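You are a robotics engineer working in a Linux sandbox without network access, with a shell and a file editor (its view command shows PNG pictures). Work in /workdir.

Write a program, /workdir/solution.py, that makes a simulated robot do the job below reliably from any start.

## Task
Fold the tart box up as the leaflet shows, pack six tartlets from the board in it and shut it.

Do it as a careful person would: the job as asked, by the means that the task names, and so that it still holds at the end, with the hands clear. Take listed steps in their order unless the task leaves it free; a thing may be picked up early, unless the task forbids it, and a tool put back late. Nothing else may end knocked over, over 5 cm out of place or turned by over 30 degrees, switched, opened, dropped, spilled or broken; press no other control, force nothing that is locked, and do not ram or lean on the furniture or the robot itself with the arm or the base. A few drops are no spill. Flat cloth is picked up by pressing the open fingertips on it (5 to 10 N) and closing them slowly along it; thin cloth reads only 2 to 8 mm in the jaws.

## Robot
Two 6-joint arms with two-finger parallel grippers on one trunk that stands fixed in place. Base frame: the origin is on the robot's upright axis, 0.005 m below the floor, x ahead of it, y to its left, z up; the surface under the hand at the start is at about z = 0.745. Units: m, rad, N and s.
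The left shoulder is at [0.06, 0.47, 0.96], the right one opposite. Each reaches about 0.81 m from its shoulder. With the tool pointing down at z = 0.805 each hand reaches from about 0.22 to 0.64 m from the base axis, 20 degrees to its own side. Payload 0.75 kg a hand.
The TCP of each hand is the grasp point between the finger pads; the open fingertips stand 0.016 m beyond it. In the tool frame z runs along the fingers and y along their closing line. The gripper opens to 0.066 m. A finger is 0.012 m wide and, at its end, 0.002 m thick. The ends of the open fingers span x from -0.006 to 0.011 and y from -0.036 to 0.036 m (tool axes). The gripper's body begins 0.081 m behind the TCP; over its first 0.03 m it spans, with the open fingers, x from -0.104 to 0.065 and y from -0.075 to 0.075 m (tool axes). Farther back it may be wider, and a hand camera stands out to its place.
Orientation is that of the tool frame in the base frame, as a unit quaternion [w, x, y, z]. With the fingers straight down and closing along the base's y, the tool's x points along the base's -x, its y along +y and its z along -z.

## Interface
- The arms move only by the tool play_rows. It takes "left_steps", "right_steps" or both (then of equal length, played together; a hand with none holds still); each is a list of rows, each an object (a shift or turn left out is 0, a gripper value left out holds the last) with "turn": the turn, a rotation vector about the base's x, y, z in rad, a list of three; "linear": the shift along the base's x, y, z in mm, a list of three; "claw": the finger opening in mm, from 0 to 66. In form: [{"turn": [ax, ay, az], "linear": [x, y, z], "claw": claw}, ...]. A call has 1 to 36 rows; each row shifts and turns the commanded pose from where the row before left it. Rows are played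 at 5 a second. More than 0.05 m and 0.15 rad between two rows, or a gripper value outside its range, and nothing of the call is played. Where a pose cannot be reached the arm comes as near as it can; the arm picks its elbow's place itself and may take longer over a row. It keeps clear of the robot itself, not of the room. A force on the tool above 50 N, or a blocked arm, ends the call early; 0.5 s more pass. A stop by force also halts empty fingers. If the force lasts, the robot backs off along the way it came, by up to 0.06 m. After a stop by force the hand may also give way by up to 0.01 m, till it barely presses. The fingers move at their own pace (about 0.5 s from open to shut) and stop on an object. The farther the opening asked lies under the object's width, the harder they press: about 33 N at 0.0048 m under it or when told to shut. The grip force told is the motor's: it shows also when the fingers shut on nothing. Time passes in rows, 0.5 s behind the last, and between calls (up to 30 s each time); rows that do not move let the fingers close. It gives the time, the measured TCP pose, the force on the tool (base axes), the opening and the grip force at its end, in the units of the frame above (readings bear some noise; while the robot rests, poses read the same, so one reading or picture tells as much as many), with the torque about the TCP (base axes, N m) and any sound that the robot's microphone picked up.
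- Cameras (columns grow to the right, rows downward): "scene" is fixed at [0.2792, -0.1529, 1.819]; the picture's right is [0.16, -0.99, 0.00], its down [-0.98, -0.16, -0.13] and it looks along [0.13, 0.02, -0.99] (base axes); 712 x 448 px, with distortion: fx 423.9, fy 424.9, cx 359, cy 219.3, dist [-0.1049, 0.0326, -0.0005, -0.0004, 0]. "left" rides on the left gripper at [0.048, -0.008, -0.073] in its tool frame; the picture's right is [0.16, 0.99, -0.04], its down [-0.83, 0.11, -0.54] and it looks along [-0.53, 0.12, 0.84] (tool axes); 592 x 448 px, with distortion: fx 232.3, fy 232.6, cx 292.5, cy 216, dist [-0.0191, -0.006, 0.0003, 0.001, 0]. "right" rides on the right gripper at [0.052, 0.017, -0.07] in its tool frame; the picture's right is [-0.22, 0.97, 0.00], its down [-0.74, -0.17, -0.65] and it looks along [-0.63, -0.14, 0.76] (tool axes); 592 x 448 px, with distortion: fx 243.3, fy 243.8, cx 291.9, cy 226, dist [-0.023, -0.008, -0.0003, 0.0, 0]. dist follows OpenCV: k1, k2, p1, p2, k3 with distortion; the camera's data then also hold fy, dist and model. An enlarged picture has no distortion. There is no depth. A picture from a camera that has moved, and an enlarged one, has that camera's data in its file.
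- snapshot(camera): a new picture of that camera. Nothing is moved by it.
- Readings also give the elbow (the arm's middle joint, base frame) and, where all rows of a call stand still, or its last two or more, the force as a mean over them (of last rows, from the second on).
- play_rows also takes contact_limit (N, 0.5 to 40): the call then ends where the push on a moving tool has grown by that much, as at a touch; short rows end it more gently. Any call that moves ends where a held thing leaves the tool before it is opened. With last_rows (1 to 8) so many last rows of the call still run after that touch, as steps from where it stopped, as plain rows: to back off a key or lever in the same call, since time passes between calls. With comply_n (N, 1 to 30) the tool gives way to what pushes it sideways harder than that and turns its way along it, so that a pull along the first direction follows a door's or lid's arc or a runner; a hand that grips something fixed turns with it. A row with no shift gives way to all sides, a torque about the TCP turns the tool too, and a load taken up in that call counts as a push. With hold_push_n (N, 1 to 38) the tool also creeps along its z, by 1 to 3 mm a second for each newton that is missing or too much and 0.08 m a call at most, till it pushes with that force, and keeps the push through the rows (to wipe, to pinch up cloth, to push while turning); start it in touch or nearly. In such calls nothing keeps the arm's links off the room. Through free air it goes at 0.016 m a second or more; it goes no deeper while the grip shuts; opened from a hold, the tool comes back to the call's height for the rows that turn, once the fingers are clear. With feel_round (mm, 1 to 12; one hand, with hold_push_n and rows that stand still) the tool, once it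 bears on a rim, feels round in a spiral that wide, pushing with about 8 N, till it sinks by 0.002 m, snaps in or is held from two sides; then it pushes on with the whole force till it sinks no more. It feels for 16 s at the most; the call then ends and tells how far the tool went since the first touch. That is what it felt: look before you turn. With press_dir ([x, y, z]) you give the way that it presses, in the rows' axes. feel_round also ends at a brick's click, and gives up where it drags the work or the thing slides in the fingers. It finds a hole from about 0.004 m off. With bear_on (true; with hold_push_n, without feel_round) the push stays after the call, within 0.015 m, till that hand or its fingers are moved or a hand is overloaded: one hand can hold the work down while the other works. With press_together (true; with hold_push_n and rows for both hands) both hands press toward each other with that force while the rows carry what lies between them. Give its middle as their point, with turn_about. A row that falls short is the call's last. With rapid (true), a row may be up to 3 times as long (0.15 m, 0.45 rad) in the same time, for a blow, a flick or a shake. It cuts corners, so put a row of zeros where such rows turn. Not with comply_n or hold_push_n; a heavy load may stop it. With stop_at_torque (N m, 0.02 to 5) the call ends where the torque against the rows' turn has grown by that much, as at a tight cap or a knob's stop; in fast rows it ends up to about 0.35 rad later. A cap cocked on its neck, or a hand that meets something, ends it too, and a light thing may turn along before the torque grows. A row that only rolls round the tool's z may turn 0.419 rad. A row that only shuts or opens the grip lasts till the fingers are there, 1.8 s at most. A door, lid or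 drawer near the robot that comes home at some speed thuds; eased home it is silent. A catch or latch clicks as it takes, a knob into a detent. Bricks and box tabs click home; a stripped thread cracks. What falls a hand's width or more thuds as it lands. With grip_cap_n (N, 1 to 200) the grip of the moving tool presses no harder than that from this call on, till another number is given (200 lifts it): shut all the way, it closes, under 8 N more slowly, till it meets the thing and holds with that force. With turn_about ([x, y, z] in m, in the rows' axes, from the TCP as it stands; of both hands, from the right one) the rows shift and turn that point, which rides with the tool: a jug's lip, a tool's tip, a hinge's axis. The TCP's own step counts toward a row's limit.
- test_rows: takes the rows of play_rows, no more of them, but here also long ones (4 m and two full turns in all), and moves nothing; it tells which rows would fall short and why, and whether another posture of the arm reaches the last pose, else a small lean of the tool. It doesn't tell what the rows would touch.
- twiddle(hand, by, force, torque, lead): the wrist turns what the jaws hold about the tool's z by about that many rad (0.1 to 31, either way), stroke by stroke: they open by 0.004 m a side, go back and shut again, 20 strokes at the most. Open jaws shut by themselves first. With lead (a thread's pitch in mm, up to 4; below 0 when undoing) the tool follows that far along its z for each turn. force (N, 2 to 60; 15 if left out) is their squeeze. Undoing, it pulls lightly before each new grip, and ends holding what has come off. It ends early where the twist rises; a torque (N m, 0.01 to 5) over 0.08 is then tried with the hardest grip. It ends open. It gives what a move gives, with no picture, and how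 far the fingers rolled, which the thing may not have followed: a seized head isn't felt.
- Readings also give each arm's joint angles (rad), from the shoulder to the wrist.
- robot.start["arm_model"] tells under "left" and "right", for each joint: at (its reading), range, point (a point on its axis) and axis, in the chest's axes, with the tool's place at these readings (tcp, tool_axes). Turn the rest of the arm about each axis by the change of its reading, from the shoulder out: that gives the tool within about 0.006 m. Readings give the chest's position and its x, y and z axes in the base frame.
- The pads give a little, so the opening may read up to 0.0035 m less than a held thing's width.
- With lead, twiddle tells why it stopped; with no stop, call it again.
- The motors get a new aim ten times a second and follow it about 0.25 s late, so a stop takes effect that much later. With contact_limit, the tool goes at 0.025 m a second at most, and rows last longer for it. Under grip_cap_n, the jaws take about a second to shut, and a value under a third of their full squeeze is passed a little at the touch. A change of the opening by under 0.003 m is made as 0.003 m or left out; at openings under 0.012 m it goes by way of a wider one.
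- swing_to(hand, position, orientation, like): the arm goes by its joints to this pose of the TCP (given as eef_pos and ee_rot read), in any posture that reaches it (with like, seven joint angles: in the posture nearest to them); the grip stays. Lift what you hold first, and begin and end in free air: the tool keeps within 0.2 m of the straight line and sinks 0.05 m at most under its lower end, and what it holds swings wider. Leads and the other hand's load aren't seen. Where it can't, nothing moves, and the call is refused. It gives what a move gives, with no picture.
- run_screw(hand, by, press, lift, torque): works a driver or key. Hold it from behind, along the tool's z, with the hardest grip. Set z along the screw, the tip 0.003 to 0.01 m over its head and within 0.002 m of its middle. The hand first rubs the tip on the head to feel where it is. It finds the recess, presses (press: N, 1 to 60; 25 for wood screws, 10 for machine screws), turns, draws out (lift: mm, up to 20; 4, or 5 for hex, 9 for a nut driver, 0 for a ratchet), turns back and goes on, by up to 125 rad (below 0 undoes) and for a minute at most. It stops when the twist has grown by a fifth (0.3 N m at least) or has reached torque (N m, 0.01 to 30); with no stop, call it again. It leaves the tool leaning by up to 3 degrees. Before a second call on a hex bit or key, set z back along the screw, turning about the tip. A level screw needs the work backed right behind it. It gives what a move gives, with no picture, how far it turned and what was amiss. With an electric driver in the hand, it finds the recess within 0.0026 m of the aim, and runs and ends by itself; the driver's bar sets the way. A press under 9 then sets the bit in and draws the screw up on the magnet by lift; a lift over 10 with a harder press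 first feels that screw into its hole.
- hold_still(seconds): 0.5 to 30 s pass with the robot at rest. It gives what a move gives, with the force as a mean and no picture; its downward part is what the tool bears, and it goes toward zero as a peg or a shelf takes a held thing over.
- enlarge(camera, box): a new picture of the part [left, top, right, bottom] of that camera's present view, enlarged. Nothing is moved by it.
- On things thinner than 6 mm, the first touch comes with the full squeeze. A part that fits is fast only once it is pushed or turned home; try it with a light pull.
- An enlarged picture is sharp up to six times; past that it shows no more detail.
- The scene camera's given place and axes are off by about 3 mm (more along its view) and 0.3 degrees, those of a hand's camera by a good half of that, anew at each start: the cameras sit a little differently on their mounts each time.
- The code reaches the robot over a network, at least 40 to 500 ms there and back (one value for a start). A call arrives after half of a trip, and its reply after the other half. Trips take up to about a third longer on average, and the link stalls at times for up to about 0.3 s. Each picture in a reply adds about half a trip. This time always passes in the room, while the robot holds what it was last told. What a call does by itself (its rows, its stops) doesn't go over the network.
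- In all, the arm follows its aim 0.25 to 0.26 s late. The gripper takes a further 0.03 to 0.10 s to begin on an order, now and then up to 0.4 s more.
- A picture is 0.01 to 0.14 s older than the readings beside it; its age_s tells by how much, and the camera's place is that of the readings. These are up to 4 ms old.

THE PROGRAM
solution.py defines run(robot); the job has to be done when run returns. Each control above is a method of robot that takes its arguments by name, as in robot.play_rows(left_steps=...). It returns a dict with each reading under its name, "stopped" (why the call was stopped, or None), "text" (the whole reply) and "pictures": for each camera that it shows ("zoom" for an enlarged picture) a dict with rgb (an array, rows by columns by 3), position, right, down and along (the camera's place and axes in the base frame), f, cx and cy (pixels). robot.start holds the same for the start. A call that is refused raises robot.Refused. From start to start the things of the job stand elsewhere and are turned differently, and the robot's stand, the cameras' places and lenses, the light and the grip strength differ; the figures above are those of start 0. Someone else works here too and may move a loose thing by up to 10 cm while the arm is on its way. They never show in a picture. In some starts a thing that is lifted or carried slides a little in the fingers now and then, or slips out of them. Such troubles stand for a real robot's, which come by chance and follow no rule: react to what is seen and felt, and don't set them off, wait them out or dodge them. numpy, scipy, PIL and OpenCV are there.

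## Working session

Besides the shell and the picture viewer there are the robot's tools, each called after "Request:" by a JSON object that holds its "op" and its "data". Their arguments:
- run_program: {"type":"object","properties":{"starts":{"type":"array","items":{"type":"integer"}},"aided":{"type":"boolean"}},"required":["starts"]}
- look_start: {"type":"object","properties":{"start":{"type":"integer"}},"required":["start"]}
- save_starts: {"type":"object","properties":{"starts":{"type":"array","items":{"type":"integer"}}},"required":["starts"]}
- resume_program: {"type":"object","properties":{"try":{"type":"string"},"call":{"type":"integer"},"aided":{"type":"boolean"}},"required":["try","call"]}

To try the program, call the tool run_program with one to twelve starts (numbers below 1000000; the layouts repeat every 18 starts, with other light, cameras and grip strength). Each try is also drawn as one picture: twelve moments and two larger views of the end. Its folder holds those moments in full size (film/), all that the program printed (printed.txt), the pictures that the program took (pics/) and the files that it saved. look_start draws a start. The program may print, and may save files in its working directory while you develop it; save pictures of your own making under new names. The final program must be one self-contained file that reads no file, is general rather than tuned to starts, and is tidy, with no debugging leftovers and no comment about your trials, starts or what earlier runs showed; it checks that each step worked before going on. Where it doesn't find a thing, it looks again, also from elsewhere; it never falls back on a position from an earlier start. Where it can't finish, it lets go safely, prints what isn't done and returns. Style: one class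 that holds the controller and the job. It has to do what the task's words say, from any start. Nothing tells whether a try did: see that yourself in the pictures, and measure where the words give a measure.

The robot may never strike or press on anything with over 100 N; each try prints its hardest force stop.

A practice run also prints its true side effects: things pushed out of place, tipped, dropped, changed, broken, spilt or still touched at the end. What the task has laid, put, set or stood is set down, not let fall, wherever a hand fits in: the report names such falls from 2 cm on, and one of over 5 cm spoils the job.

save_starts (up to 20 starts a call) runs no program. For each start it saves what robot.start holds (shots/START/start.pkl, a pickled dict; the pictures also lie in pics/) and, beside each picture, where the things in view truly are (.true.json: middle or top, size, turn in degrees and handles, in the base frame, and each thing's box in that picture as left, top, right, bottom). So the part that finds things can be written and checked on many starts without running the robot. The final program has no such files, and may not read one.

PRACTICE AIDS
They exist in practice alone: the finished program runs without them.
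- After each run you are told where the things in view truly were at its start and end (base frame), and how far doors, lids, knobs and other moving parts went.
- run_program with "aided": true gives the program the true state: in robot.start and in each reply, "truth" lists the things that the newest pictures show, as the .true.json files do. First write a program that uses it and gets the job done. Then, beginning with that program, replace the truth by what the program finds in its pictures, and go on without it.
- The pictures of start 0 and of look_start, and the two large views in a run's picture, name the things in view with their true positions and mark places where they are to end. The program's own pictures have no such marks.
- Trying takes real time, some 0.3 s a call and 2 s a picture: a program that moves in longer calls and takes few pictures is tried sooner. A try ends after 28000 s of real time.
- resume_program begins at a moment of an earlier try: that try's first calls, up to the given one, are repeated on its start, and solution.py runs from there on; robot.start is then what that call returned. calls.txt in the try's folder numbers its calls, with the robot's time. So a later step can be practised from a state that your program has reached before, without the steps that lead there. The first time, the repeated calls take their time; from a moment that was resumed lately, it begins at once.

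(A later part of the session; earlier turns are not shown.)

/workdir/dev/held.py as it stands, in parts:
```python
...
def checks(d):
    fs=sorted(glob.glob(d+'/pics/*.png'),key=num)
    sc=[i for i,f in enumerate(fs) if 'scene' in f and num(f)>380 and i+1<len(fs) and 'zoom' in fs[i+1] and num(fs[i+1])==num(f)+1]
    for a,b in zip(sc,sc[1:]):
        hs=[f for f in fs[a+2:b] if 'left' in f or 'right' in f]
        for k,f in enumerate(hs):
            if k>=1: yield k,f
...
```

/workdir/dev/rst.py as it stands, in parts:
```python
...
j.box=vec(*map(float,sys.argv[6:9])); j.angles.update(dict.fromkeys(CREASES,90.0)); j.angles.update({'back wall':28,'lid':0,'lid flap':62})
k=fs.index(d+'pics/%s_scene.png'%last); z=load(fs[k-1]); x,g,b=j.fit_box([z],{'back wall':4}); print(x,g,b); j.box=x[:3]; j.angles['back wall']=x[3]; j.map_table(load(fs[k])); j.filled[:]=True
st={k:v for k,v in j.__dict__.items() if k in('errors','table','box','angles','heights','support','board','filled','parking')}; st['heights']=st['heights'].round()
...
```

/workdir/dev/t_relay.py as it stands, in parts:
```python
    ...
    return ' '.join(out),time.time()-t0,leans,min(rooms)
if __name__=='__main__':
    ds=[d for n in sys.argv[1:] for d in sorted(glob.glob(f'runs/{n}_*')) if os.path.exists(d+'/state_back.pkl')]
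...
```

Request:
{"op": "run_program", "data": {"starts": [312,423,432,433,434,435,436,437,438,439,440,441], "aided": false}}

```text
start 312: the program ran to its end; ended at 1571 s after 718 calls; force stops 0; side effects: none; picture: runs/166_start312/film.png
truly, at the start (base frame, m): tart box middle [0.462, 0.301, 0.735], turned -6.0 degrees; tartlet middle [0.402, -0.023, 0.757], turned 88.0 degrees; tart box inside top [0.462, 0.302, 0.737], turned -6.0 degrees; tartlet middle [0.363, -0.078, 0.757], turned 148.0 degrees; tartlet middle [0.385, -0.172, 0.757], turned -105.0 degrees; tartlet middle [0.499, -0.056, 0.757], turned 116.0 degrees; tartlet middle [0.438, -0.12, 0.757], turned 15.0 degrees; tartlet middle [0.33, -0.142, 0.757], turned 54.0 degrees; tart box left front ear middle [0.332, 0.201, 0.735], turned to -0.0 degrees (shut 90.0, open 0.0); tart box front wall middle [0.451, 0.191, 0.735], turned to -0.0 degrees (shut 90.0, open 0.0); tart box wall top middle [0.449, 0.164, 0.735], turned to -0.0 degrees (shut 90.0, open 0.0); board middle [0.396, -0.104, 0.74], turned 142.0 degrees; tart box inner wall middle [0.446, 0.138, 0.735], turned to 0.0 degrees (shut 90.0, open 0.0); tart box left side middle [0.342, 0.312, 0.735], turned to 0.0 degrees (shut 90.0, open 0.0); tart box right front ear middle [0.57, 0.177, 0.735], turned to -0.0 degrees (shut 90.0, open 0.0); tart box left back ear middle [0.353, 0.422, 0.735], turned to 0.0 degrees (shut 90.0, open 0.0)
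truly, at the end (base frame, m): tart box middle [0.355, 0.128, 0.735], turned 7.0 degrees; tart box inside top [0.355, 0.13, 0.737], turned 7.0 degrees; tartlet middle [0.306, 0.092, 0.748], turned -158.0 degrees
truly, parts that move: tart box left front ear turns from 90 (shut) to 0 (open) degrees: -0 at the start, -1 to 152.2 on the way, 89.6 at the end; tart box front wall turns from 90 (shut) to 0 (open) degrees: -0 at the start, -0.5 to 90.6 on the way, 89.4 at the end; tart box wall top turns from 90 (shut) to 0 (open) degrees: -0 at the start, -0.1 to 97.5 on the way, 92 at the end; tart box inner wall turns from 90 (shut) to 0 (open) degrees: 0 at the start, 0 to 109 on the way, 87.1 at the end; tart box left side turns from 90 (shut) to 0 (open) degrees: 0 at the start, 0 to 112 on the way, 89.3 at the end; tart box right front ear turns from 90 (shut) to 0 (open) degrees: -0 at the start, -1.1 to 153.2 on the way, 89.6 at the end; tart box left back ear turns from 90 (shut) to 0 (open) degrees: 0 at the start, -1.1 to 90.7 on the way, 90.1 at the end; tart box left lid wing turns from 90 (shut) to 0 (open) degrees: 0 at the start, 0 to 169.7 on the way, 92.4 at the end
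A tartlet slipped out of the fingers.
A tartlet slipped out of the fingers.
The box is folded, packed and shut.

start 423: the program ran to its end; ended at 1721 s after 714 calls; force stops 0; side effects: none; picture: runs/166_start423/film.png
truly, at the start (base frame, m): tart box middle [0.326, 0.29, 0.748], turned 47.0 degrees; tartlet middle [0.468, -0.172, 0.77], turned -65.0 degrees; tart box inside top [0.325, 0.291, 0.75], turned 47.0 degrees; tartlet middle [0.392, -0.136, 0.77], turned -102.0 degrees; tartlet middle [0.35, 0.015, 0.77], turned 51.0 degrees; tartlet middle [0.444, 0.023, 0.77], turned 145.0 degrees; tartlet middle [0.36, -0.053, 0.77], turned -118.0 degrees; tartlet middle [0.455, -0.051, 0.77], turned -67.0 degrees; tart box front wall middle [0.407, 0.214, 0.748], turned to -0.0 degrees (shut 90.0, open 0.0); tart box right front ear middle [0.491, 0.301, 0.748], turned to -0.0 degrees (shut 90.0, open 0.0); tart box wall top middle [0.427, 0.196, 0.748], turned to -0.0 degrees (shut 90.0, open 0.0); tart box right side middle [0.408, 0.378, 0.748], turned to 0.0 degrees (shut 90.0, open 0.0); tart box inner wall middle [0.446, 0.178, 0.748], turned to 0.0 degrees (shut 90.0, open 0.0); box leaflet middle [0.65, 0.335, 0.88], turned -64.0 degrees; tart box left front ear middle [0.327, 0.125, 0.748], turned to -0.0 degrees (shut 90.0, open 0.0); tart box back wall middle [0.246, 0.365, 0.748], turned to -0.0 degrees (shut 90.0, open 0.0)
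truly, at the end (base frame, m): tart box middle [0.377, 0.228, 0.748], turned 3.0 degrees; tartlet middle [0.378, 0.262, 0.761], turned 96.0 degrees; tart box inside top [0.377, 0.23, 0.75], turned 3.0 degrees; tartlet middle [0.378, 0.198, 0.761], turned 173.0 degrees; tartlet middle [0.432, 0.264, 0.761], turned 151.0 degrees; tartlet middle [0.438, 0.201, 0.761], turned -100.0 degrees; tartlet middle [0.322, 0.258, 0.761], turned -67.0 degrees; tartlet middle [0.326, 0.194, 0.761], turned -65.0 degrees; tart box left back ear middle [0.303, 0.307, 0.772], turned to 90.5 degrees (shut 90.0, open 0.0); tart box back wall middle [0.373, 0.315, 0.772], turned to 89.1 degrees (shut 90.0, open 0.0); tart box right back ear middle [0.443, 0.315, 0.772], turned to 89.5 degrees (shut 90.0, open 0.0)
truly, parts that move: tart box front wall turns from 90 (shut) to 0 (open) degrees: -0 at the start, -0 to 90.3 on the way, 89.4 at the end; tart box right front ear turns from 90 (shut) to 0 (open) degrees: -0 at the start, -1 to 153.6 on the way, 89.6 at the end; tart box wall top turns from 90 (shut) to 0 (open) degrees: -0 at the start, -0.2 to 97.4 on the way, 85.3 at the end; tart box right side turns from 90 (shut) to 0 (open) degrees: 0 at the start, 0 to 113.4 on the way, 89.5 at the end; tart box inner wall turns from 90 (shut) to 0 (open) degrees: 0 at the start, 0 to 109.3 on the way, 93.8 at the end; tart box left front ear turns from 90 (shut) to 0 (open) degrees: -0 at the start, -1.1 to 153.4 on the way, 89.6 at the end; tart box back wall turns from 90 (shut) to 0 (open) degrees: -0 at the start, -1.7 to 90.5 on the way, 89.1 at the end; tart box right lid wing turns from 90 (shut) to 0 (open) degrees: 0 at the start, -0.1 to 172 on the way, 98.1 at the end
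The box is folded, packed and shut.

start 432: the program ran to its end; ended at 1291 s after 536 calls; force stops 0; side effects: none; picture: runs/166_start432/film.png
truly, at the start (base frame, m): tart box middle [0.489, 0.026, 0.746], turned 1.0 degrees; tartlet middle [0.425, -0.313, 0.768], turned 105.0 degrees; tart box inside top [0.489, 0.028, 0.748], turned 1.0 degrees; tartlet middle [0.349, -0.245, 0.768], turned 62.0 degrees; tartlet middle [0.51, -0.229, 0.768], turned 155.0 degrees; tartlet middle [0.356, -0.321, 0.768], turned 125.0 degrees; tartlet middle [0.518, -0.314, 0.768], turned 135.0 degrees; tartlet middle [0.426, -0.248, 0.768], turned 60.0 degrees; board middle [0.438, -0.294, 0.751], turned 87.0 degrees; tart box left side middle [0.369, 0.024, 0.746], turned to 0.0 degrees (shut 90.0, open 0.0); tart box left back ear middle [0.366, 0.133, 0.746], turned to 0.0 degrees (shut 90.0, open 0.0); tart box inner wall middle [0.493, -0.137, 0.746], turned to 0.0 degrees (shut 90.0, open 0.0); tart box left front ear middle [0.372, -0.089, 0.746], turned to -0.0 degrees (shut 90.0, open 0.0); tart box wall top middle [0.492, -0.111, 0.746], turned to -0.0 degrees (shut 90.0, open 0.0); tart box front wall middle [0.491, -0.084, 0.746], turned to -0.0 degrees (shut 90.0, open 0.0); tart box back wall middle [0.486, 0.137, 0.746], turned to -0.0 degrees (shut 90.0, open 0.0)
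truly, at the end (base frame, m): tart box middle [0.384, -0.055, 0.746], turned -1.0 degrees; tart box inside top [0.384, -0.054, 0.748], turned -1.0 degrees; board middle [0.438, -0.294, 0.751], turned 87.0 degrees
truly, parts that move: tart box left side turns from 90 (shut) to 0 (open) degrees: 0 at the start, 0 to 119.1 on the way, 88.7 at the end; tart box left back ear turns from 90 (shut) to 0 (open) degrees: 0 at the start, -1.1 to 90 on the way, 90 at the end; tart box inner wall turns from 90 (shut) to 0 (open) degrees: 0 at the start, 0 to 108.8 on the way, 98.5 at the end; tart box left front ear turns from 90 (shut) to 0 (open) degrees: -0 at the start, -1.1 to 151.8 on the way, 89.6 at the end; tart box wall top turns from 90 (shut) to 0 (open) degrees: -0 at the start, -0.1 to 97.3 on the way, 80.5 at the end; tart box front wall turns from 90 (shut) to 0 (open) degrees: -0 at the start, -0.5 to 90.1 on the way, 89.5 at the end; tart box back wall turns from 90 (shut) to 0 (open) degrees: -0 at the start, -1.9 to 90.5 on the way, 90.5 at the end; tart box left lid wing turns from 90 (shut) to 0 (open) degrees: 0 at the start, 0 to 172 on the way, 93.9 at the end
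The box is folded, packed and shut.

start 433: the program ran to its end; ended at 1532 s after 569 calls; force stops 0; side effects: none; picture: runs/166_start433/film.png
truly, at the start (base frame, m): tart box middle [0.391, 0.235, 0.742], turned 10.0 degrees; tartlet middle [0.488, -0.198, 0.763], turned -54.0 degrees; tart box inside top [0.391, 0.237, 0.743], turned 10.0 degrees; tartlet middle [0.394, -0.262, 0.763], turned 91.0 degrees; tartlet middle [0.463, -0.292, 0.763], turned -55.0 degrees; tartlet middle [0.383, -0.202, 0.763], turned 24.0 degrees; tartlet middle [0.312, -0.253, 0.763], turned -78.0 degrees; tartlet middle [0.317, -0.185, 0.763], turned 72.0 degrees; tart box inner wall middle [0.419, 0.074, 0.742], turned to 0.0 degrees (shut 90.0, open 0.0); tart box wall top middle [0.415, 0.1, 0.742], turned to -0.0 degrees (shut 90.0, open 0.0); tart box left front ear middle [0.292, 0.104, 0.742], turned to -0.0 degrees (shut 90.0, open 0.0); tart box front wall middle [0.41, 0.126, 0.742], turned to -0.0 degrees (shut 90.0, open 0.0); board middle [0.388, -0.228, 0.746], turned 83.0 degrees; tart box left side middle [0.273, 0.215, 0.742], turned to 0.0 degrees (shut 90.0, open 0.0); tart box right front ear middle [0.529, 0.145, 0.742], turned to -0.0 degrees (shut 90.0, open 0.0); tart box right side middle [0.51, 0.256, 0.742], turned to 0.0 degrees (shut 90.0, open 0.0)
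truly, at the end (base frame, m): tart box middle [0.391, -0.027, 0.742], turned -1.0 degrees; tart box inside top [0.391, -0.026, 0.743], turned -1.0 degrees; board middle [0.388, -0.228, 0.746], turned 83.0 degrees
truly, parts that move: tart box inner wall turns from 90 (shut) to 0 (open) degrees: 0 at the start, 0 to 109.4 on the way, 84.9 at the end; tart box wall top turns from 90 (shut) to 0 (open) degrees: -0 at the start, -0.1 to 96.4 on the way, 94.3 at the end; tart box left front ear turns from 90 (shut) to 0 (open) degrees: -0 at the start, -1.1 to 152.7 on the way, 89.6 at the end; tart box front wall turns from 90 (shut) to 0 (open) degrees: -0 at the start, -1.4 to 90.6 on the way, 89.4 at the end; tart box left side turns from 90 (shut) to 0 (open) degrees: 0 at the start, 0 to 112.2 on the way, 89.7 at the end; tart box right front ear turns from 90 (shut) to 0 (open) degrees: -0 at the start, -1.1 to 151.9 on the way, 89.6 at the end; tart box right side turns from 90 (shut) to 0 (open) degrees: 0 at the start, 0 to 116.8 on the way, 89.7 at the end; tart box lid flap turns from 90 (shut) to 0 (open) degrees: 0 at the start, 0 to 131.5 on the way, 87.1 at the end
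The box is folded, packed and shut.

start 434: the program ran to its end; ended at 1439 s after 577 calls; force stops 0; side effects: none; picture: runs/166_start434/film.png
truly, at the start (base frame, m): tart box middle [0.428, 0.078, 0.745], turned -5.0 degrees; tartlet middle [0.351, -0.295, 0.766], turned 111.0 degrees; tart box inside top [0.428, 0.08, 0.747], turned -5.0 degrees; tartlet middle [0.441, -0.307, 0.766], turned 89.0 degrees; tartlet middle [0.535, -0.261, 0.766], turned 10.0 degrees; tartlet middle [0.457, -0.24, 0.766], turned 149.0 degrees; tartlet middle [0.39, -0.235, 0.766], turned -42.0 degrees; tartlet middle [0.519, -0.362, 0.766], turned 107.0 degrees; board middle [0.453, -0.285, 0.75], turned -110.0 degrees; tart box left front ear middle [0.298, -0.022, 0.745], turned to -0.0 degrees (shut 90.0, open 0.0); tart box left side middle [0.308, 0.09, 0.745], turned to 0.0 degrees (shut 90.0, open 0.0); tart box front wall middle [0.417, -0.031, 0.745], turned to -0.0 degrees (shut 90.0, open 0.0); tart box wall top middle [0.415, -0.058, 0.745], turned to -0.0 degrees (shut 90.0, open 0.0); tart box inner wall middle [0.412, -0.084, 0.745], turned to 0.0 degrees (shut 90.0, open 0.0); tart box left back ear middle [0.318, 0.199, 0.745], turned to 0.0 degrees (shut 90.0, open 0.0); tart box back wall middle [0.438, 0.188, 0.745], turned to -0.0 degrees (shut 90.0, open 0.0)
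truly, at the end (base frame, m): tart box middle [0.376, -0.048, 0.745], turned 0.0 degrees; tart box inside top [0.376, -0.046, 0.747], turned 0.0 degrees; tart box left back ear middle [0.306, 0.036, 0.769], turned to 89.4 degrees (shut 90.0, open 0.0); tart box left lid wing middle [0.285, -0.043, 0.772], turned to 94.4 degrees (shut 90.0, open 0.0); tart box left side middle [0.279, -0.048, 0.769], turned to 89.6 degrees (shut 90.0, open 0.0); board middle [0.452, -0.285, 0.75], turned -110.0 degrees; tart box back wall middle [0.376, 0.039, 0.769], turned to 87.4 degrees (shut 90.0, open 0.0)
truly, parts that move: tart box left front ear turns from 90 (shut) to 0 (open) degrees: -0 at the start, -1.1 to 152.9 on the way, 89.6 at the end; tart box left side turns from 90 (shut) to 0 (open) degrees: 0 at the start, 0 to 120.1 on the way, 89.6 at the end; tart box front wall turns from 90 (shut) to 0 (open) degrees: -0 at the start, -1.2 to 90.4 on the way, 89.4 at the end; tart box wall top turns from 90 (shut) to 0 (open) degrees: -0 at the start, -0.1 to 97.4 on the way, 93.7 at the end; tart box inner wall turns from 90 (shut) to 0 (open) degrees: 0 at the start, 0 to 109.3 on the way, 85.4 at the end; tart box left back ear turns from 90 (shut) to 0 (open) degrees: 0 at the start, -1.1 to 91.2 on the way, 89.4 at the end; tart box back wall turns from 90 (shut) to 0 (open) degrees: -0 at the start, -1.8 to 90.5 on the way, 87.4 at the end; tart box left lid wing turns from 90 (shut) to 0 (open) degrees: 0 at the start, 0 to 172 on the way, 94.4 at the end
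A tartlet slipped out of the fingers.
The box is folded, packed and shut.

start 435: the program ran to its end; ended at 1396 s after 518 calls; force stops 0; side effects: none; picture: runs/166_start435/film.png
truly, at the start (base frame, m): tart box middle [0.477, 0.078, 0.749], turned -29.0 degrees; tartlet middle [0.32, -0.295, 0.77], turned -119.0 degrees; tart box inside top [0.477, 0.08, 0.751], turned -29.0 degrees; tartlet middle [0.516, -0.2, 0.77], turned 80.0 degrees; tartlet middle [0.324, -0.182, 0.77], turned -155.0 degrees; tartlet middle [0.397, -0.282, 0.77], turned 29.0 degrees; tartlet middle [0.413, -0.222, 0.77], turned -170.0 degrees; tartlet middle [0.501, -0.28, 0.77], turned 15.0 degrees; tart box left front ear middle [0.317, 0.04, 0.749], turned to -0.0 degrees (shut 90.0, open 0.0); tart box left side middle [0.372, 0.138, 0.749], turned to 0.0 degrees (shut 90.0, open 0.0); tart box front wall middle [0.422, -0.018, 0.749], turned to -0.0 degrees (shut 90.0, open 0.0); tart box wall top middle [0.409, -0.041, 0.749], turned to -0.0 degrees (shut 90.0, open 0.0); tart box inner wall middle [0.396, -0.064, 0.749], turned to 0.0 degrees (shut 90.0, open 0.0); board middle [0.411, -0.25, 0.754], turned 87.0 degrees; tart box left back ear middle [0.426, 0.233, 0.749], turned to 0.0 degrees (shut 90.0, open 0.0); tart box back wall middle [0.531, 0.174, 0.749], turned to -0.0 degrees (shut 90.0, open 0.0)
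truly, at the end (base frame, m): tart box middle [0.374, -0.045, 0.749], turned -2.0 degrees; tart box inside top [0.375, -0.044, 0.751], turned -2.0 degrees; board middle [0.411, -0.25, 0.754], turned 87.0 degrees
truly, parts that move: tart box left front ear turns from 90 (shut) to 0 (open) degrees: -0 at the start, -3.8 to 152.9 on the way, 89.6 at the end; tart box left side turns from 90 (shut) to 0 (open) degrees: 0 at the start, 0 to 112.7 on the way, 89.6 at the end; tart box front wall turns from 90 (shut) to 0 (open) degrees: -0 at the start, -1.3 to 90.5 on the way, 89.4 at the end; tart box wall top turns from 90 (shut) to 0 (open) degrees: -0 at the start, -0.1 to 98.1 on the way, 94 at the end; tart box inner wall turns from 90 (shut) to 0 (open) degrees: 0 at the start, 0 to 110.2 on the way, 85.1 at the end; tart box left back ear turns from 90 (shut) to 0 (open) degrees: 0 at the start, -4.1 to 90 on the way, 90 at the end; tart box back wall turns from 90 (shut) to 0 (open) degrees: -0 at the start, -1.7 to 90.5 on the way, 90.5 at the end; tart box left lid wing turns from 90 (shut) to 0 (open) degrees: 0 at the start, 0 to 171.8 on the way, 95.2 at the end
The box is folded, packed and shut.

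start 436: the program ran to its end; ended at 1402 s after 609 calls; force stops 0; side effects: none; picture: runs/166_start436/film.png
truly, at the start (base frame, m): tart box middle [0.302, 0.248, 0.744], turned 10.0 degrees; tartlet middle [0.395, -0.201, 0.765], turned 38.0 degrees; tart box inside top [0.302, 0.25, 0.745], turned 10.0 degrees; tartlet middle [0.413, -0.115, 0.765], turned 165.0 degrees; tartlet middle [0.329, -0.15, 0.765], turned 87.0 degrees; tartlet middle [0.358, 0.02, 0.765], turned -49.0 degrees; tartlet middle [0.442, -0.004, 0.765], turned 171.0 degrees; tartlet middle [0.354, -0.091, 0.765], turned 77.0 degrees; tart box right side middle [0.42, 0.27, 0.744], turned to 0.0 degrees (shut 90.0, open 0.0); tart box front wall middle [0.322, 0.14, 0.744], turned to -0.0 degrees (shut 90.0, open 0.0); tart box right front ear middle [0.44, 0.159, 0.744], turned to -0.0 degrees (shut 90.0, open 0.0); tart box wall top middle [0.327, 0.113, 0.744], turned to -0.0 degrees (shut 90.0, open 0.0); board middle [0.384, -0.094, 0.748], turned -12.0 degrees; tart box inner wall middle [0.331, 0.087, 0.744], turned to 0.0 degrees (shut 90.0, open 0.0); tart box back wall middle [0.282, 0.357, 0.744], turned to -0.0 degrees (shut 90.0, open 0.0); tart box right back ear middle [0.4, 0.378, 0.744], turned to 0.0 degrees (shut 90.0, open 0.0)
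truly, at the end (base frame, m): tart box middle [0.381, 0.154, 0.744], turned -3.0 degrees; tartlet middle [0.387, 0.187, 0.756], turned 27.0 degrees; tart box inside top [0.381, 0.156, 0.745], turned -3.0 degrees; tartlet middle [0.383, 0.125, 0.756], turned -159.0 degrees; tartlet middle [0.441, 0.184, 0.756], turned 138.0 degrees; tartlet middle [0.433, 0.122, 0.756], turned 166.0 degrees; tartlet middle [0.326, 0.19, 0.756], turned 37.0 degrees; tartlet middle [0.324, 0.126, 0.756], turned 86.0 degrees
truly, parts that move: tart box right side turns from 90 (shut) to 0 (open) degrees: 0 at the start, 0 to 116.4 on the way, 90.6 at the end; tart box front wall turns from 90 (shut) to 0 (open) degrees: -0 at the start, -0.6 to 90.4 on the way, 89.4 at the end; tart box right front ear turns from 90 (shut) to 0 (open) degrees: -0 at the start, -2.5 to 142.4 on the way, 89.6 at the end; tart box wall top turns from 90 (shut) to 0 (open) degrees: -0 at the start, -0 to 97.8 on the way, 92.1 at the end; tart box inner wall turns from 90 (shut) to 0 (open) degrees: 0 at the start, 0 to 110.2 on the way, 87.1 at the end; tart box back wall turns from 90 (shut) to 0 (open) degrees: -0 at the start, -1.7 to 90.5 on the way, 90 at the end; tart box right back ear turns from 90 (shut) to 0 (open) degrees: 0 at the start, -2.6 to 90.1 on the way, 90 at the end; tart box lid flap turns from 90 (shut) to 0 (open) degrees: 0 at the start, 0 to 120.8 on the way, 88.1 at the end
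The box is folded, packed and shut.

start 437: the program ran to its end; ended at 1271 s after 583 calls; force stops 0; side effects: none; picture: runs/166_start437/film.png
truly, at the start (base frame, m): tart box middle [0.286, 0.109, 0.734], turned -36.0 degrees; tartlet middle [0.385, -0.242, 0.755], turned 152.0 degrees; tart box inside top [0.287, 0.111, 0.736], turned -36.0 degrees; tartlet middle [0.428, -0.147, 0.755], turned -44.0 degrees; tartlet middle [0.32, -0.139, 0.755], turned -173.0 degrees; tartlet middle [0.399, -0.319, 0.755], turned 9.0 degrees; tartlet middle [0.307, -0.242, 0.755], turned 176.0 degrees; tartlet middle [0.319, -0.306, 0.755], turned 71.0 degrees; board middle [0.358, -0.232, 0.739], turned -8.0 degrees; tart box front wall middle [0.221, 0.02, 0.734], turned to -0.0 degrees (shut 90.0, open 0.0); tart box right front ear middle [0.316, -0.052, 0.734], turned to -0.0 degrees (shut 90.0, open 0.0); tart box wall top middle [0.205, -0.001, 0.734], turned to -0.0 degrees (shut 90.0, open 0.0); tart box inner wall middle [0.189, -0.023, 0.734], turned to 0.0 degrees (shut 90.0, open 0.0); tart box right side middle [0.383, 0.039, 0.734], turned to 0.0 degrees (shut 90.0, open 0.0); tart box left side middle [0.188, 0.18, 0.734], turned to 0.0 degrees (shut 90.0, open 0.0); tart box back wall middle [0.351, 0.198, 0.734], turned to -0.0 degrees (shut 90.0, open 0.0)
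truly, at the end (base frame, m): tart box middle [0.368, -0.008, 0.734], turned -1.0 degrees; board middle [0.356, -0.236, 0.739], turned -9.0 degrees
truly, parts that move: tart box front wall turns from 90 (shut) to 0 (open) degrees: -0 at the start, -0 to 90.7 on the way, 89.4 at the end; tart box right front ear turns from 90 (shut) to 0 (open) degrees: -0 at the start, -1.2 to 150.4 on the way, 89.6 at the end; tart box wall top turns from 90 (shut) to 0 (open) degrees: -0 at the start, -0.1 to 97.2 on the way, 85.8 at the end; tart box inner wall turns from 90 (shut) to 0 (open) degrees: 0 at the start, 0 to 109.3 on the way, 93.3 at the end; tart box right side turns from 90 (shut) to 0 (open) degrees: 0 at the start, 0 to 115 on the way, 89.4 at the end; tart box left side turns from 90 (shut) to 0 (open) degrees: 0 at the start, 0 to 128.9 on the way, 89 at the end; tart box back wall turns from 90 (shut) to 0 (open) degrees: -0 at the start, -1.8 to 90.5 on the way, 87.3 at the end; tart box left lid wing turns from 90 (shut) to 0 (open) degrees: 0 at the start, 0 to 172 on the way, 93.4 at the end
A tartlet slipped out of the fingers.
The box is folded, packed and shut.

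start 438: the program ran to its end; ended at 1551 s after 651 calls; force stops 0; side effects: none; picture: runs/166_start438/film.png
truly, at the start (base frame, m): tart box middle [0.462, 0.301, 0.735], turned -6.0 degrees; tartlet middle [0.402, -0.023, 0.757], turned 88.0 degrees; tart box inside top [0.462, 0.302, 0.737], turned -6.0 degrees; tartlet middle [0.363, -0.078, 0.757], turned 148.0 degrees; tartlet middle [0.385, -0.172, 0.757], turned -105.0 degrees; tartlet middle [0.499, -0.056, 0.757], turned 116.0 degrees; tartlet middle [0.438, -0.12, 0.757], turned 15.0 degrees; tartlet middle [0.33, -0.142, 0.757], turned 54.0 degrees; board middle [0.396, -0.104, 0.74], turned 142.0 degrees; tart box left front ear middle [0.332, 0.201, 0.735], turned to -0.0 degrees (shut 90.0, open 0.0); tart box inner wall middle [0.446, 0.138, 0.735], turned to 0.0 degrees (shut 90.0, open 0.0); tart box wall top middle [0.449, 0.164, 0.735], turned to -0.0 degrees (shut 90.0, open 0.0); tart box front wall middle [0.451, 0.191, 0.735], turned to -0.0 degrees (shut 90.0, open 0.0); tart box left side middle [0.342, 0.312, 0.735], turned to 0.0 degrees (shut 90.0, open 0.0); tart box right front ear middle [0.57, 0.177, 0.735], turned to -0.0 degrees (shut 90.0, open 0.0); tart box left back ear middle [0.353, 0.422, 0.735], turned to 0.0 degrees (shut 90.0, open 0.0)
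truly, at the end (base frame, m): tart box middle [0.356, 0.127, 0.735], turned 8.0 degrees; tart box inside top [0.355, 0.129, 0.737], turned 8.0 degrees; tartlet middle [0.411, 0.105, 0.748], turned -46.0 degrees; tartlet middle [0.31, 0.09, 0.748], turned -154.0 degrees; tart box left back ear middle [0.275, 0.2, 0.759], turned to 89.7 degrees (shut 90.0, open 0.0); tart box left lid wing middle [0.265, 0.119, 0.762], turned to 94.1 degrees (shut 90.0, open 0.0); tart box left side middle [0.26, 0.114, 0.759], turned to 89.6 degrees (shut 90.0, open 0.0); tart box back wall middle [0.344, 0.214, 0.759], turned to 87.4 degrees (shut 90.0, open 0.0); tart box lid middle [0.355, 0.134, 0.781], turned to 93.8 degrees (shut 90.0, open 0.0); tart box wall top middle [0.367, 0.044, 0.782], turned to 93.7 degrees (shut 90.0, open 0.0); tart box lid flap middle [0.366, 0.053, 0.76], turned to 85.9 degrees (shut 90.0, open 0.0); tart box inner wall middle [0.366, 0.048, 0.759], turned to 85.4 degrees (shut 90.0, open 0.0); tart box front wall middle [0.367, 0.041, 0.759], turned to 89.4 degrees (shut 90.0, open 0.0); tart box right lid wing middle [0.444, 0.144, 0.762], turned to 95.4 degrees (shut 90.0, open 0.0); tart box right side middle [0.451, 0.14, 0.759], turned to 89.7 degrees (shut 90.0, open 0.0)
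truly, parts that move: tart box left front ear turns from 90 (shut) to 0 (open) degrees: -0 at the start, -1 to 150.7 on the way, 89.6 at the end; tart box inner wall turns from 90 (shut) to 0 (open) degrees: 0 at the start, 0 to 108.9 on the way, 85.4 at the end; tart box wall top turns from 90 (shut) to 0 (open) degrees: -0 at the start, -0.2 to 97.3 on the way, 93.7 at the end; tart box front wall turns from 90 (shut) to 0 (open) degrees: -0 at the start, -1.6 to 90.5 on the way, 89.4 at the end; tart box left side turns from 90 (shut) to 0 (open) degrees: 0 at the start, 0 to 115.6 on the way, 89.6 at the end; tart box right front ear turns from 90 (shut) to 0 (open) degrees: -0 at the start, -1 to 151.4 on the way, 89.6 at the end; tart box left back ear turns from 90 (shut) to 0 (open) degrees: 0 at the start, -1.1 to 90 on the way, 89.7 at the end; tart box back wall turns from 90 (shut) to 0 (open) degrees: -0 at the start, -1.8 to 90.5 on the way, 87.4 at the end
The box is folded, packed and shut.

start 439: the program ran to its end; ended at 1297 s after 541 calls; force stops 0; side effects: none; picture: runs/166_start439/film.png
truly, at the start (base frame, m): tart box middle [0.356, 0.135, 0.743], turned 5.0 degrees; tartlet middle [0.381, -0.291, 0.764], turned -103.0 degrees; tart box inside top [0.356, 0.137, 0.744], turned 5.0 degrees; tartlet middle [0.534, -0.231, 0.764], turned -83.0 degrees; tartlet middle [0.431, -0.162, 0.764], turned -135.0 degrees; tartlet middle [0.375, -0.195, 0.764], turned -61.0 degrees; tartlet middle [0.47, -0.267, 0.764], turned 67.0 degrees; tartlet middle [0.526, -0.127, 0.764], turned 96.0 degrees; board middle [0.457, -0.204, 0.747], turned -71.0 degrees; tart box left front ear middle [0.246, 0.014, 0.743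], turned to -0.0 degrees (shut 90.0, open 0.0); tart box front wall middle [0.365, 0.025, 0.743], turned to -0.0 degrees (shut 90.0, open 0.0); tart box wall top middle [0.367, -0.001, 0.743], turned to -0.0 degrees (shut 90.0, open 0.0); tart box left side middle [0.236, 0.126, 0.743], turned to 0.0 degrees (shut 90.0, open 0.0); tart box inner wall middle [0.369, -0.028, 0.743], turned to 0.0 degrees (shut 90.0, open 0.0); tart box right front ear middle [0.485, 0.033, 0.743], turned to -0.0 degrees (shut 90.0, open 0.0); tart box left back ear middle [0.228, 0.235, 0.743], turned to 0.0 degrees (shut 90.0, open 0.0)
truly, at the end (base frame, m): tart box middle [0.374, -0.013, 0.743], turned 2.0 degrees
truly, parts that move: tart box left front ear turns from 90 (shut) to 0 (open) degrees: -0 at the start, -1 to 152 on the way, 89.6 at the end; tart box front wall turns from 90 (shut) to 0 (open) degrees: -0 at the start, -2.5 to 91.2 on the way, 89.4 at the end; tart box wall top turns from 90 (shut) to 0 (open) degrees: -0 at the start, -0.1 to 97.7 on the way, 84.9 at the end; tart box left side turns from 90 (shut) to 0 (open) degrees: 0 at the start, 0 to 115.5 on the way, 88.9 at the end; tart box inner wall turns from 90 (shut) to 0 (open) degrees: 0 at the start, 0 to 108.4 on the way, 94.2 at the end; tart box right front ear turns from 90 (shut) to 0 (open) degrees: -0 at the start, -1.1 to 143.1 on the way, 89.6 at the end; tart box left back ear turns from 90 (shut) to 0 (open) degrees: 0 at the start, -1.1 to 90.1 on the way, 90 at the end; tart box lid flap turns from 90 (shut) to 0 (open) degrees: 0 at the start, 0 to 137.2 on the way, 87.8 at the end
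The box is folded, packed and shut.

start 440: the program ran to its end; ended at 1316 s after 532 calls; force stops 0; side effects: none; picture: runs/166_start440/film.png
truly, at the start (base frame, m): tart box middle [0.432, 0.131, 0.743], turned -31.0 degrees; tartlet middle [0.398, -0.192, 0.764], turned -142.0 degrees; tart box inside top [0.433, 0.133, 0.745], turned -31.0 degrees; tartlet middle [0.302, -0.162, 0.764], turned -137.0 degrees; tartlet middle [0.36, -0.121, 0.764], turned 39.0 degrees; tartlet middle [0.413, -0.266, 0.764], turned 39.0 degrees; tartlet middle [0.333, -0.33, 0.764], turned -170.0 degrees; tartlet middle [0.29, -0.223, 0.764], turned -8.0 degrees; board middle [0.354, -0.221, 0.748], turned -161.0 degrees; tart box inner wall middle [0.348, -0.009, 0.743], turned to 0.0 degrees (shut 90.0, open 0.0); tart box left front ear middle [0.271, 0.096, 0.743], turned to -0.0 degrees (shut 90.0, open 0.0); tart box wall top middle [0.362, 0.014, 0.743], turned to -0.0 degrees (shut 90.0, open 0.0); tart box front wall middle [0.376, 0.037, 0.743], turned to -0.0 degrees (shut 90.0, open 0.0); tart box left side middle [0.329, 0.193, 0.743], turned to 0.0 degrees (shut 90.0, open 0.0); tart box right front ear middle [0.478, -0.027, 0.743], turned to -0.0 degrees (shut 90.0, open 0.0); tart box right side middle [0.535, 0.07, 0.743], turned to 0.0 degrees (shut 90.0, open 0.0)
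truly, at the end (base frame, m): tart box middle [0.382, 0.003, 0.743], turned 0.0 degrees; tartlet middle [0.437, 0.035, 0.755], turned -74.0 degrees; tartlet middle [0.44, -0.029, 0.755], turned 42.0 degrees; tartlet middle [0.328, 0.036, 0.755], turned -152.0 degrees; tartlet middle [0.326, -0.029, 0.755], turned -6.0 degrees; tart box left side middle [0.285, 0.003, 0.767], turned to 89.7 degrees (shut 90.0, open 0.0); tart box back wall middle [0.382, 0.09, 0.767], turned to 87.3 degrees (shut 90.0, open 0.0); tart box lid middle [0.382, 0.01, 0.791], turned to 91.8 degrees (shut 90.0, open 0.0); board middle [0.353, -0.231, 0.748], turned -162.0 degrees
truly, parts that move: tart box inner wall turns from 90 (shut) to 0 (open) degrees: 0 at the start, 0 to 108.4 on the way, 84.7 at the end; tart box left front ear turns from 90 (shut) to 0 (open) degrees: -0 at the start, -1.1 to 149.8 on the way, 89.6 at the end; tart box wall top turns from 90 (shut) to 0 (open) degrees: -0 at the start, -0.1 to 97.2 on the way, 94.4 at the end; tart box front wall turns from 90 (shut) to 0 (open) degrees: -0 at the start, -0.4 to 90.1 on the way, 89.4 at the end; tart box left side turns from 90 (shut) to 0 (open) degrees: 0 at the start, 0 to 114.3 on the way, 89.7 at the end; tart box right front ear turns from 90 (shut) to 0 (open) degrees: -0 at the start, -1.1 to 150 on the way, 89.6 at the end; tart box right side turns from 90 (shut) to 0 (open) degrees: 0 at the start, 0 to 116.2 on the way, 89.7 at the end; tart box left back ear turns from 90 (shut) to 0 (open) degrees: 0 at the start, -1.1 to 90 on the way, 89.4 at the end
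The box is folded, packed and shut.

start 441: the program ran to its end; ended at 1557 s after 711 calls; force stops 0; side effects: none; picture: runs/166_start441/film.png
truly, at the start (base frame, m): tart box middle [0.326, 0.29, 0.748], turned 47.0 degrees; tartlet middle [0.468, -0.172, 0.77], turned -65.0 degrees; tart box inside top [0.325, 0.291, 0.75], turned 47.0 degrees; tartlet middle [0.392, -0.136, 0.77], turned -102.0 degrees; tartlet middle [0.35, 0.015, 0.77], turned 51.0 degrees; tartlet middle [0.444, 0.023, 0.77], turned 145.0 degrees; tartlet middle [0.36, -0.053, 0.77], turned -118.0 degrees; tartlet middle [0.455, -0.051, 0.77], turned -67.0 degrees; board middle [0.42, -0.068, 0.753], turned -177.0 degrees; tart box left front ear middle [0.327, 0.125, 0.748], turned to -0.0 degrees (shut 90.0, open 0.0); tart box left side middle [0.245, 0.201, 0.748], turned to 0.0 degrees (shut 90.0, open 0.0); tart box front wall middle [0.407, 0.214, 0.748], turned to -0.0 degrees (shut 90.0, open 0.0); tart box wall top middle [0.427, 0.196, 0.748], turned to -0.0 degrees (shut 90.0, open 0.0); tart box inner wall middle [0.446, 0.178, 0.748], turned to 0.0 degrees (shut 90.0, open 0.0); tart box left back ear middle [0.164, 0.276, 0.748], turned to 0.0 degrees (shut 90.0, open 0.0); tart box back wall middle [0.246, 0.365, 0.748], turned to -0.0 degrees (shut 90.0, open 0.0)
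truly, at the end (base frame, m): tart box middle [0.372, 0.146, 0.748], turned 2.0 degrees; tartlet middle [0.371, 0.178, 0.761], turned 107.0 degrees; tart box inside top [0.372, 0.147, 0.75], turned 2.0 degrees; tartlet middle [0.375, 0.113, 0.761], turned 84.0 degrees; tartlet middle [0.432, 0.119, 0.761], turned -7.0 degrees; tartlet middle [0.314, 0.178, 0.761], turned -161.0 degrees; tartlet middle [0.32, 0.114, 0.761], turned -106.0 degrees
truly, parts that move: tart box left front ear turns from 90 (shut) to 0 (open) degrees: -0 at the start, -1.1 to 151.3 on the way, 89.6 at the end; tart box left side turns from 90 (shut) to 0 (open) degrees: 0 at the start, 0 to 110.2 on the way, 89 at the end; tart box front wall turns from 90 (shut) to 0 (open) degrees: -0 at the start, -0.3 to 90.6 on the way, 89.4 at the end; tart box wall top turns from 90 (shut) to 0 (open) degrees: -0 at the start, -0.1 to 97.7 on the way, 82.7 at the end; tart box inner wall turns from 90 (shut) to 0 (open) degrees: 0 at the start, 0 to 108.7 on the way, 96.4 at the end; tart box left back ear turns from 90 (shut) to 0 (open) degrees: 0 at the start, -1.1 to 90 on the way, 89.5 at the end; tart box back wall turns from 90 (shut) to 0 (open) degrees: -0 at the start, -0.1 to 90.5 on the way, 89 at the end; tart box right lid wing turns from 90 (shut) to 0 (open) degrees: 0 at the start, 0 to 171.9 on the way, 94.6 at the end
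A tartlet slipped out of the fingers.
The box is folded, packed and shut.
```

```bash
cd /workdir && cmp solution.py final_v4.py && cmp solution.py runs/166_start441/solution.py
cat > /tmp/sheet.py <<'EOF'
import glob, cv2, numpy as np
def sheet(files, labels, out, cols=4, size=(470,380)):
    ims=[]
    for f,l in zip(files,labels):
        im=cv2.imread(f); s=min(size[0]/im.shape[1], size[1]/im.shape[0]); im=cv2.resize(im,None,fx=s,fy=s,interpolation=cv2.INTER_AREA)
        c=np.zeros((size[1],size[0],3),np.uint8); c[:im.shape[0],:im.shape[1]]=im[:size[1],:size[0]]
        cv2.putText(c,l,(5,22),0,0.7,(0,0,255),2); ims.append(c)
    while len(ims)%cols: ims.append(np.zeros_like(ims[0]))
    cv2.imwrite(out,np.vstack([np.hstack(ims[i:i+cols]) for i in range(0,len(ims),cols)]))
if __name__=='__main__':
    ds=sorted(glob.glob('/workdir/runs/166_start*')); packed=[]; shut=[]
    for d in ds:
        fs=sorted(glob.glob(d+'/pics/*.png'), key=lambda f:int(f.split('/')[-1].split('_')[0]))
        k=max(i for i,f in enumerate(fs) if f.endswith('scene.png'))
        packed.append(fs[k-1]); shut.append([f for f in fs if f.endswith('zoom.png')][-1])
    L=[d[-3:] for d in ds]
    sheet(packed,L,'/tmp/packed.png'); sheet(shut,L,'/tmp/shut.png')
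EOF
python3 /tmp/sheet.py
```

```text
(no output)
```

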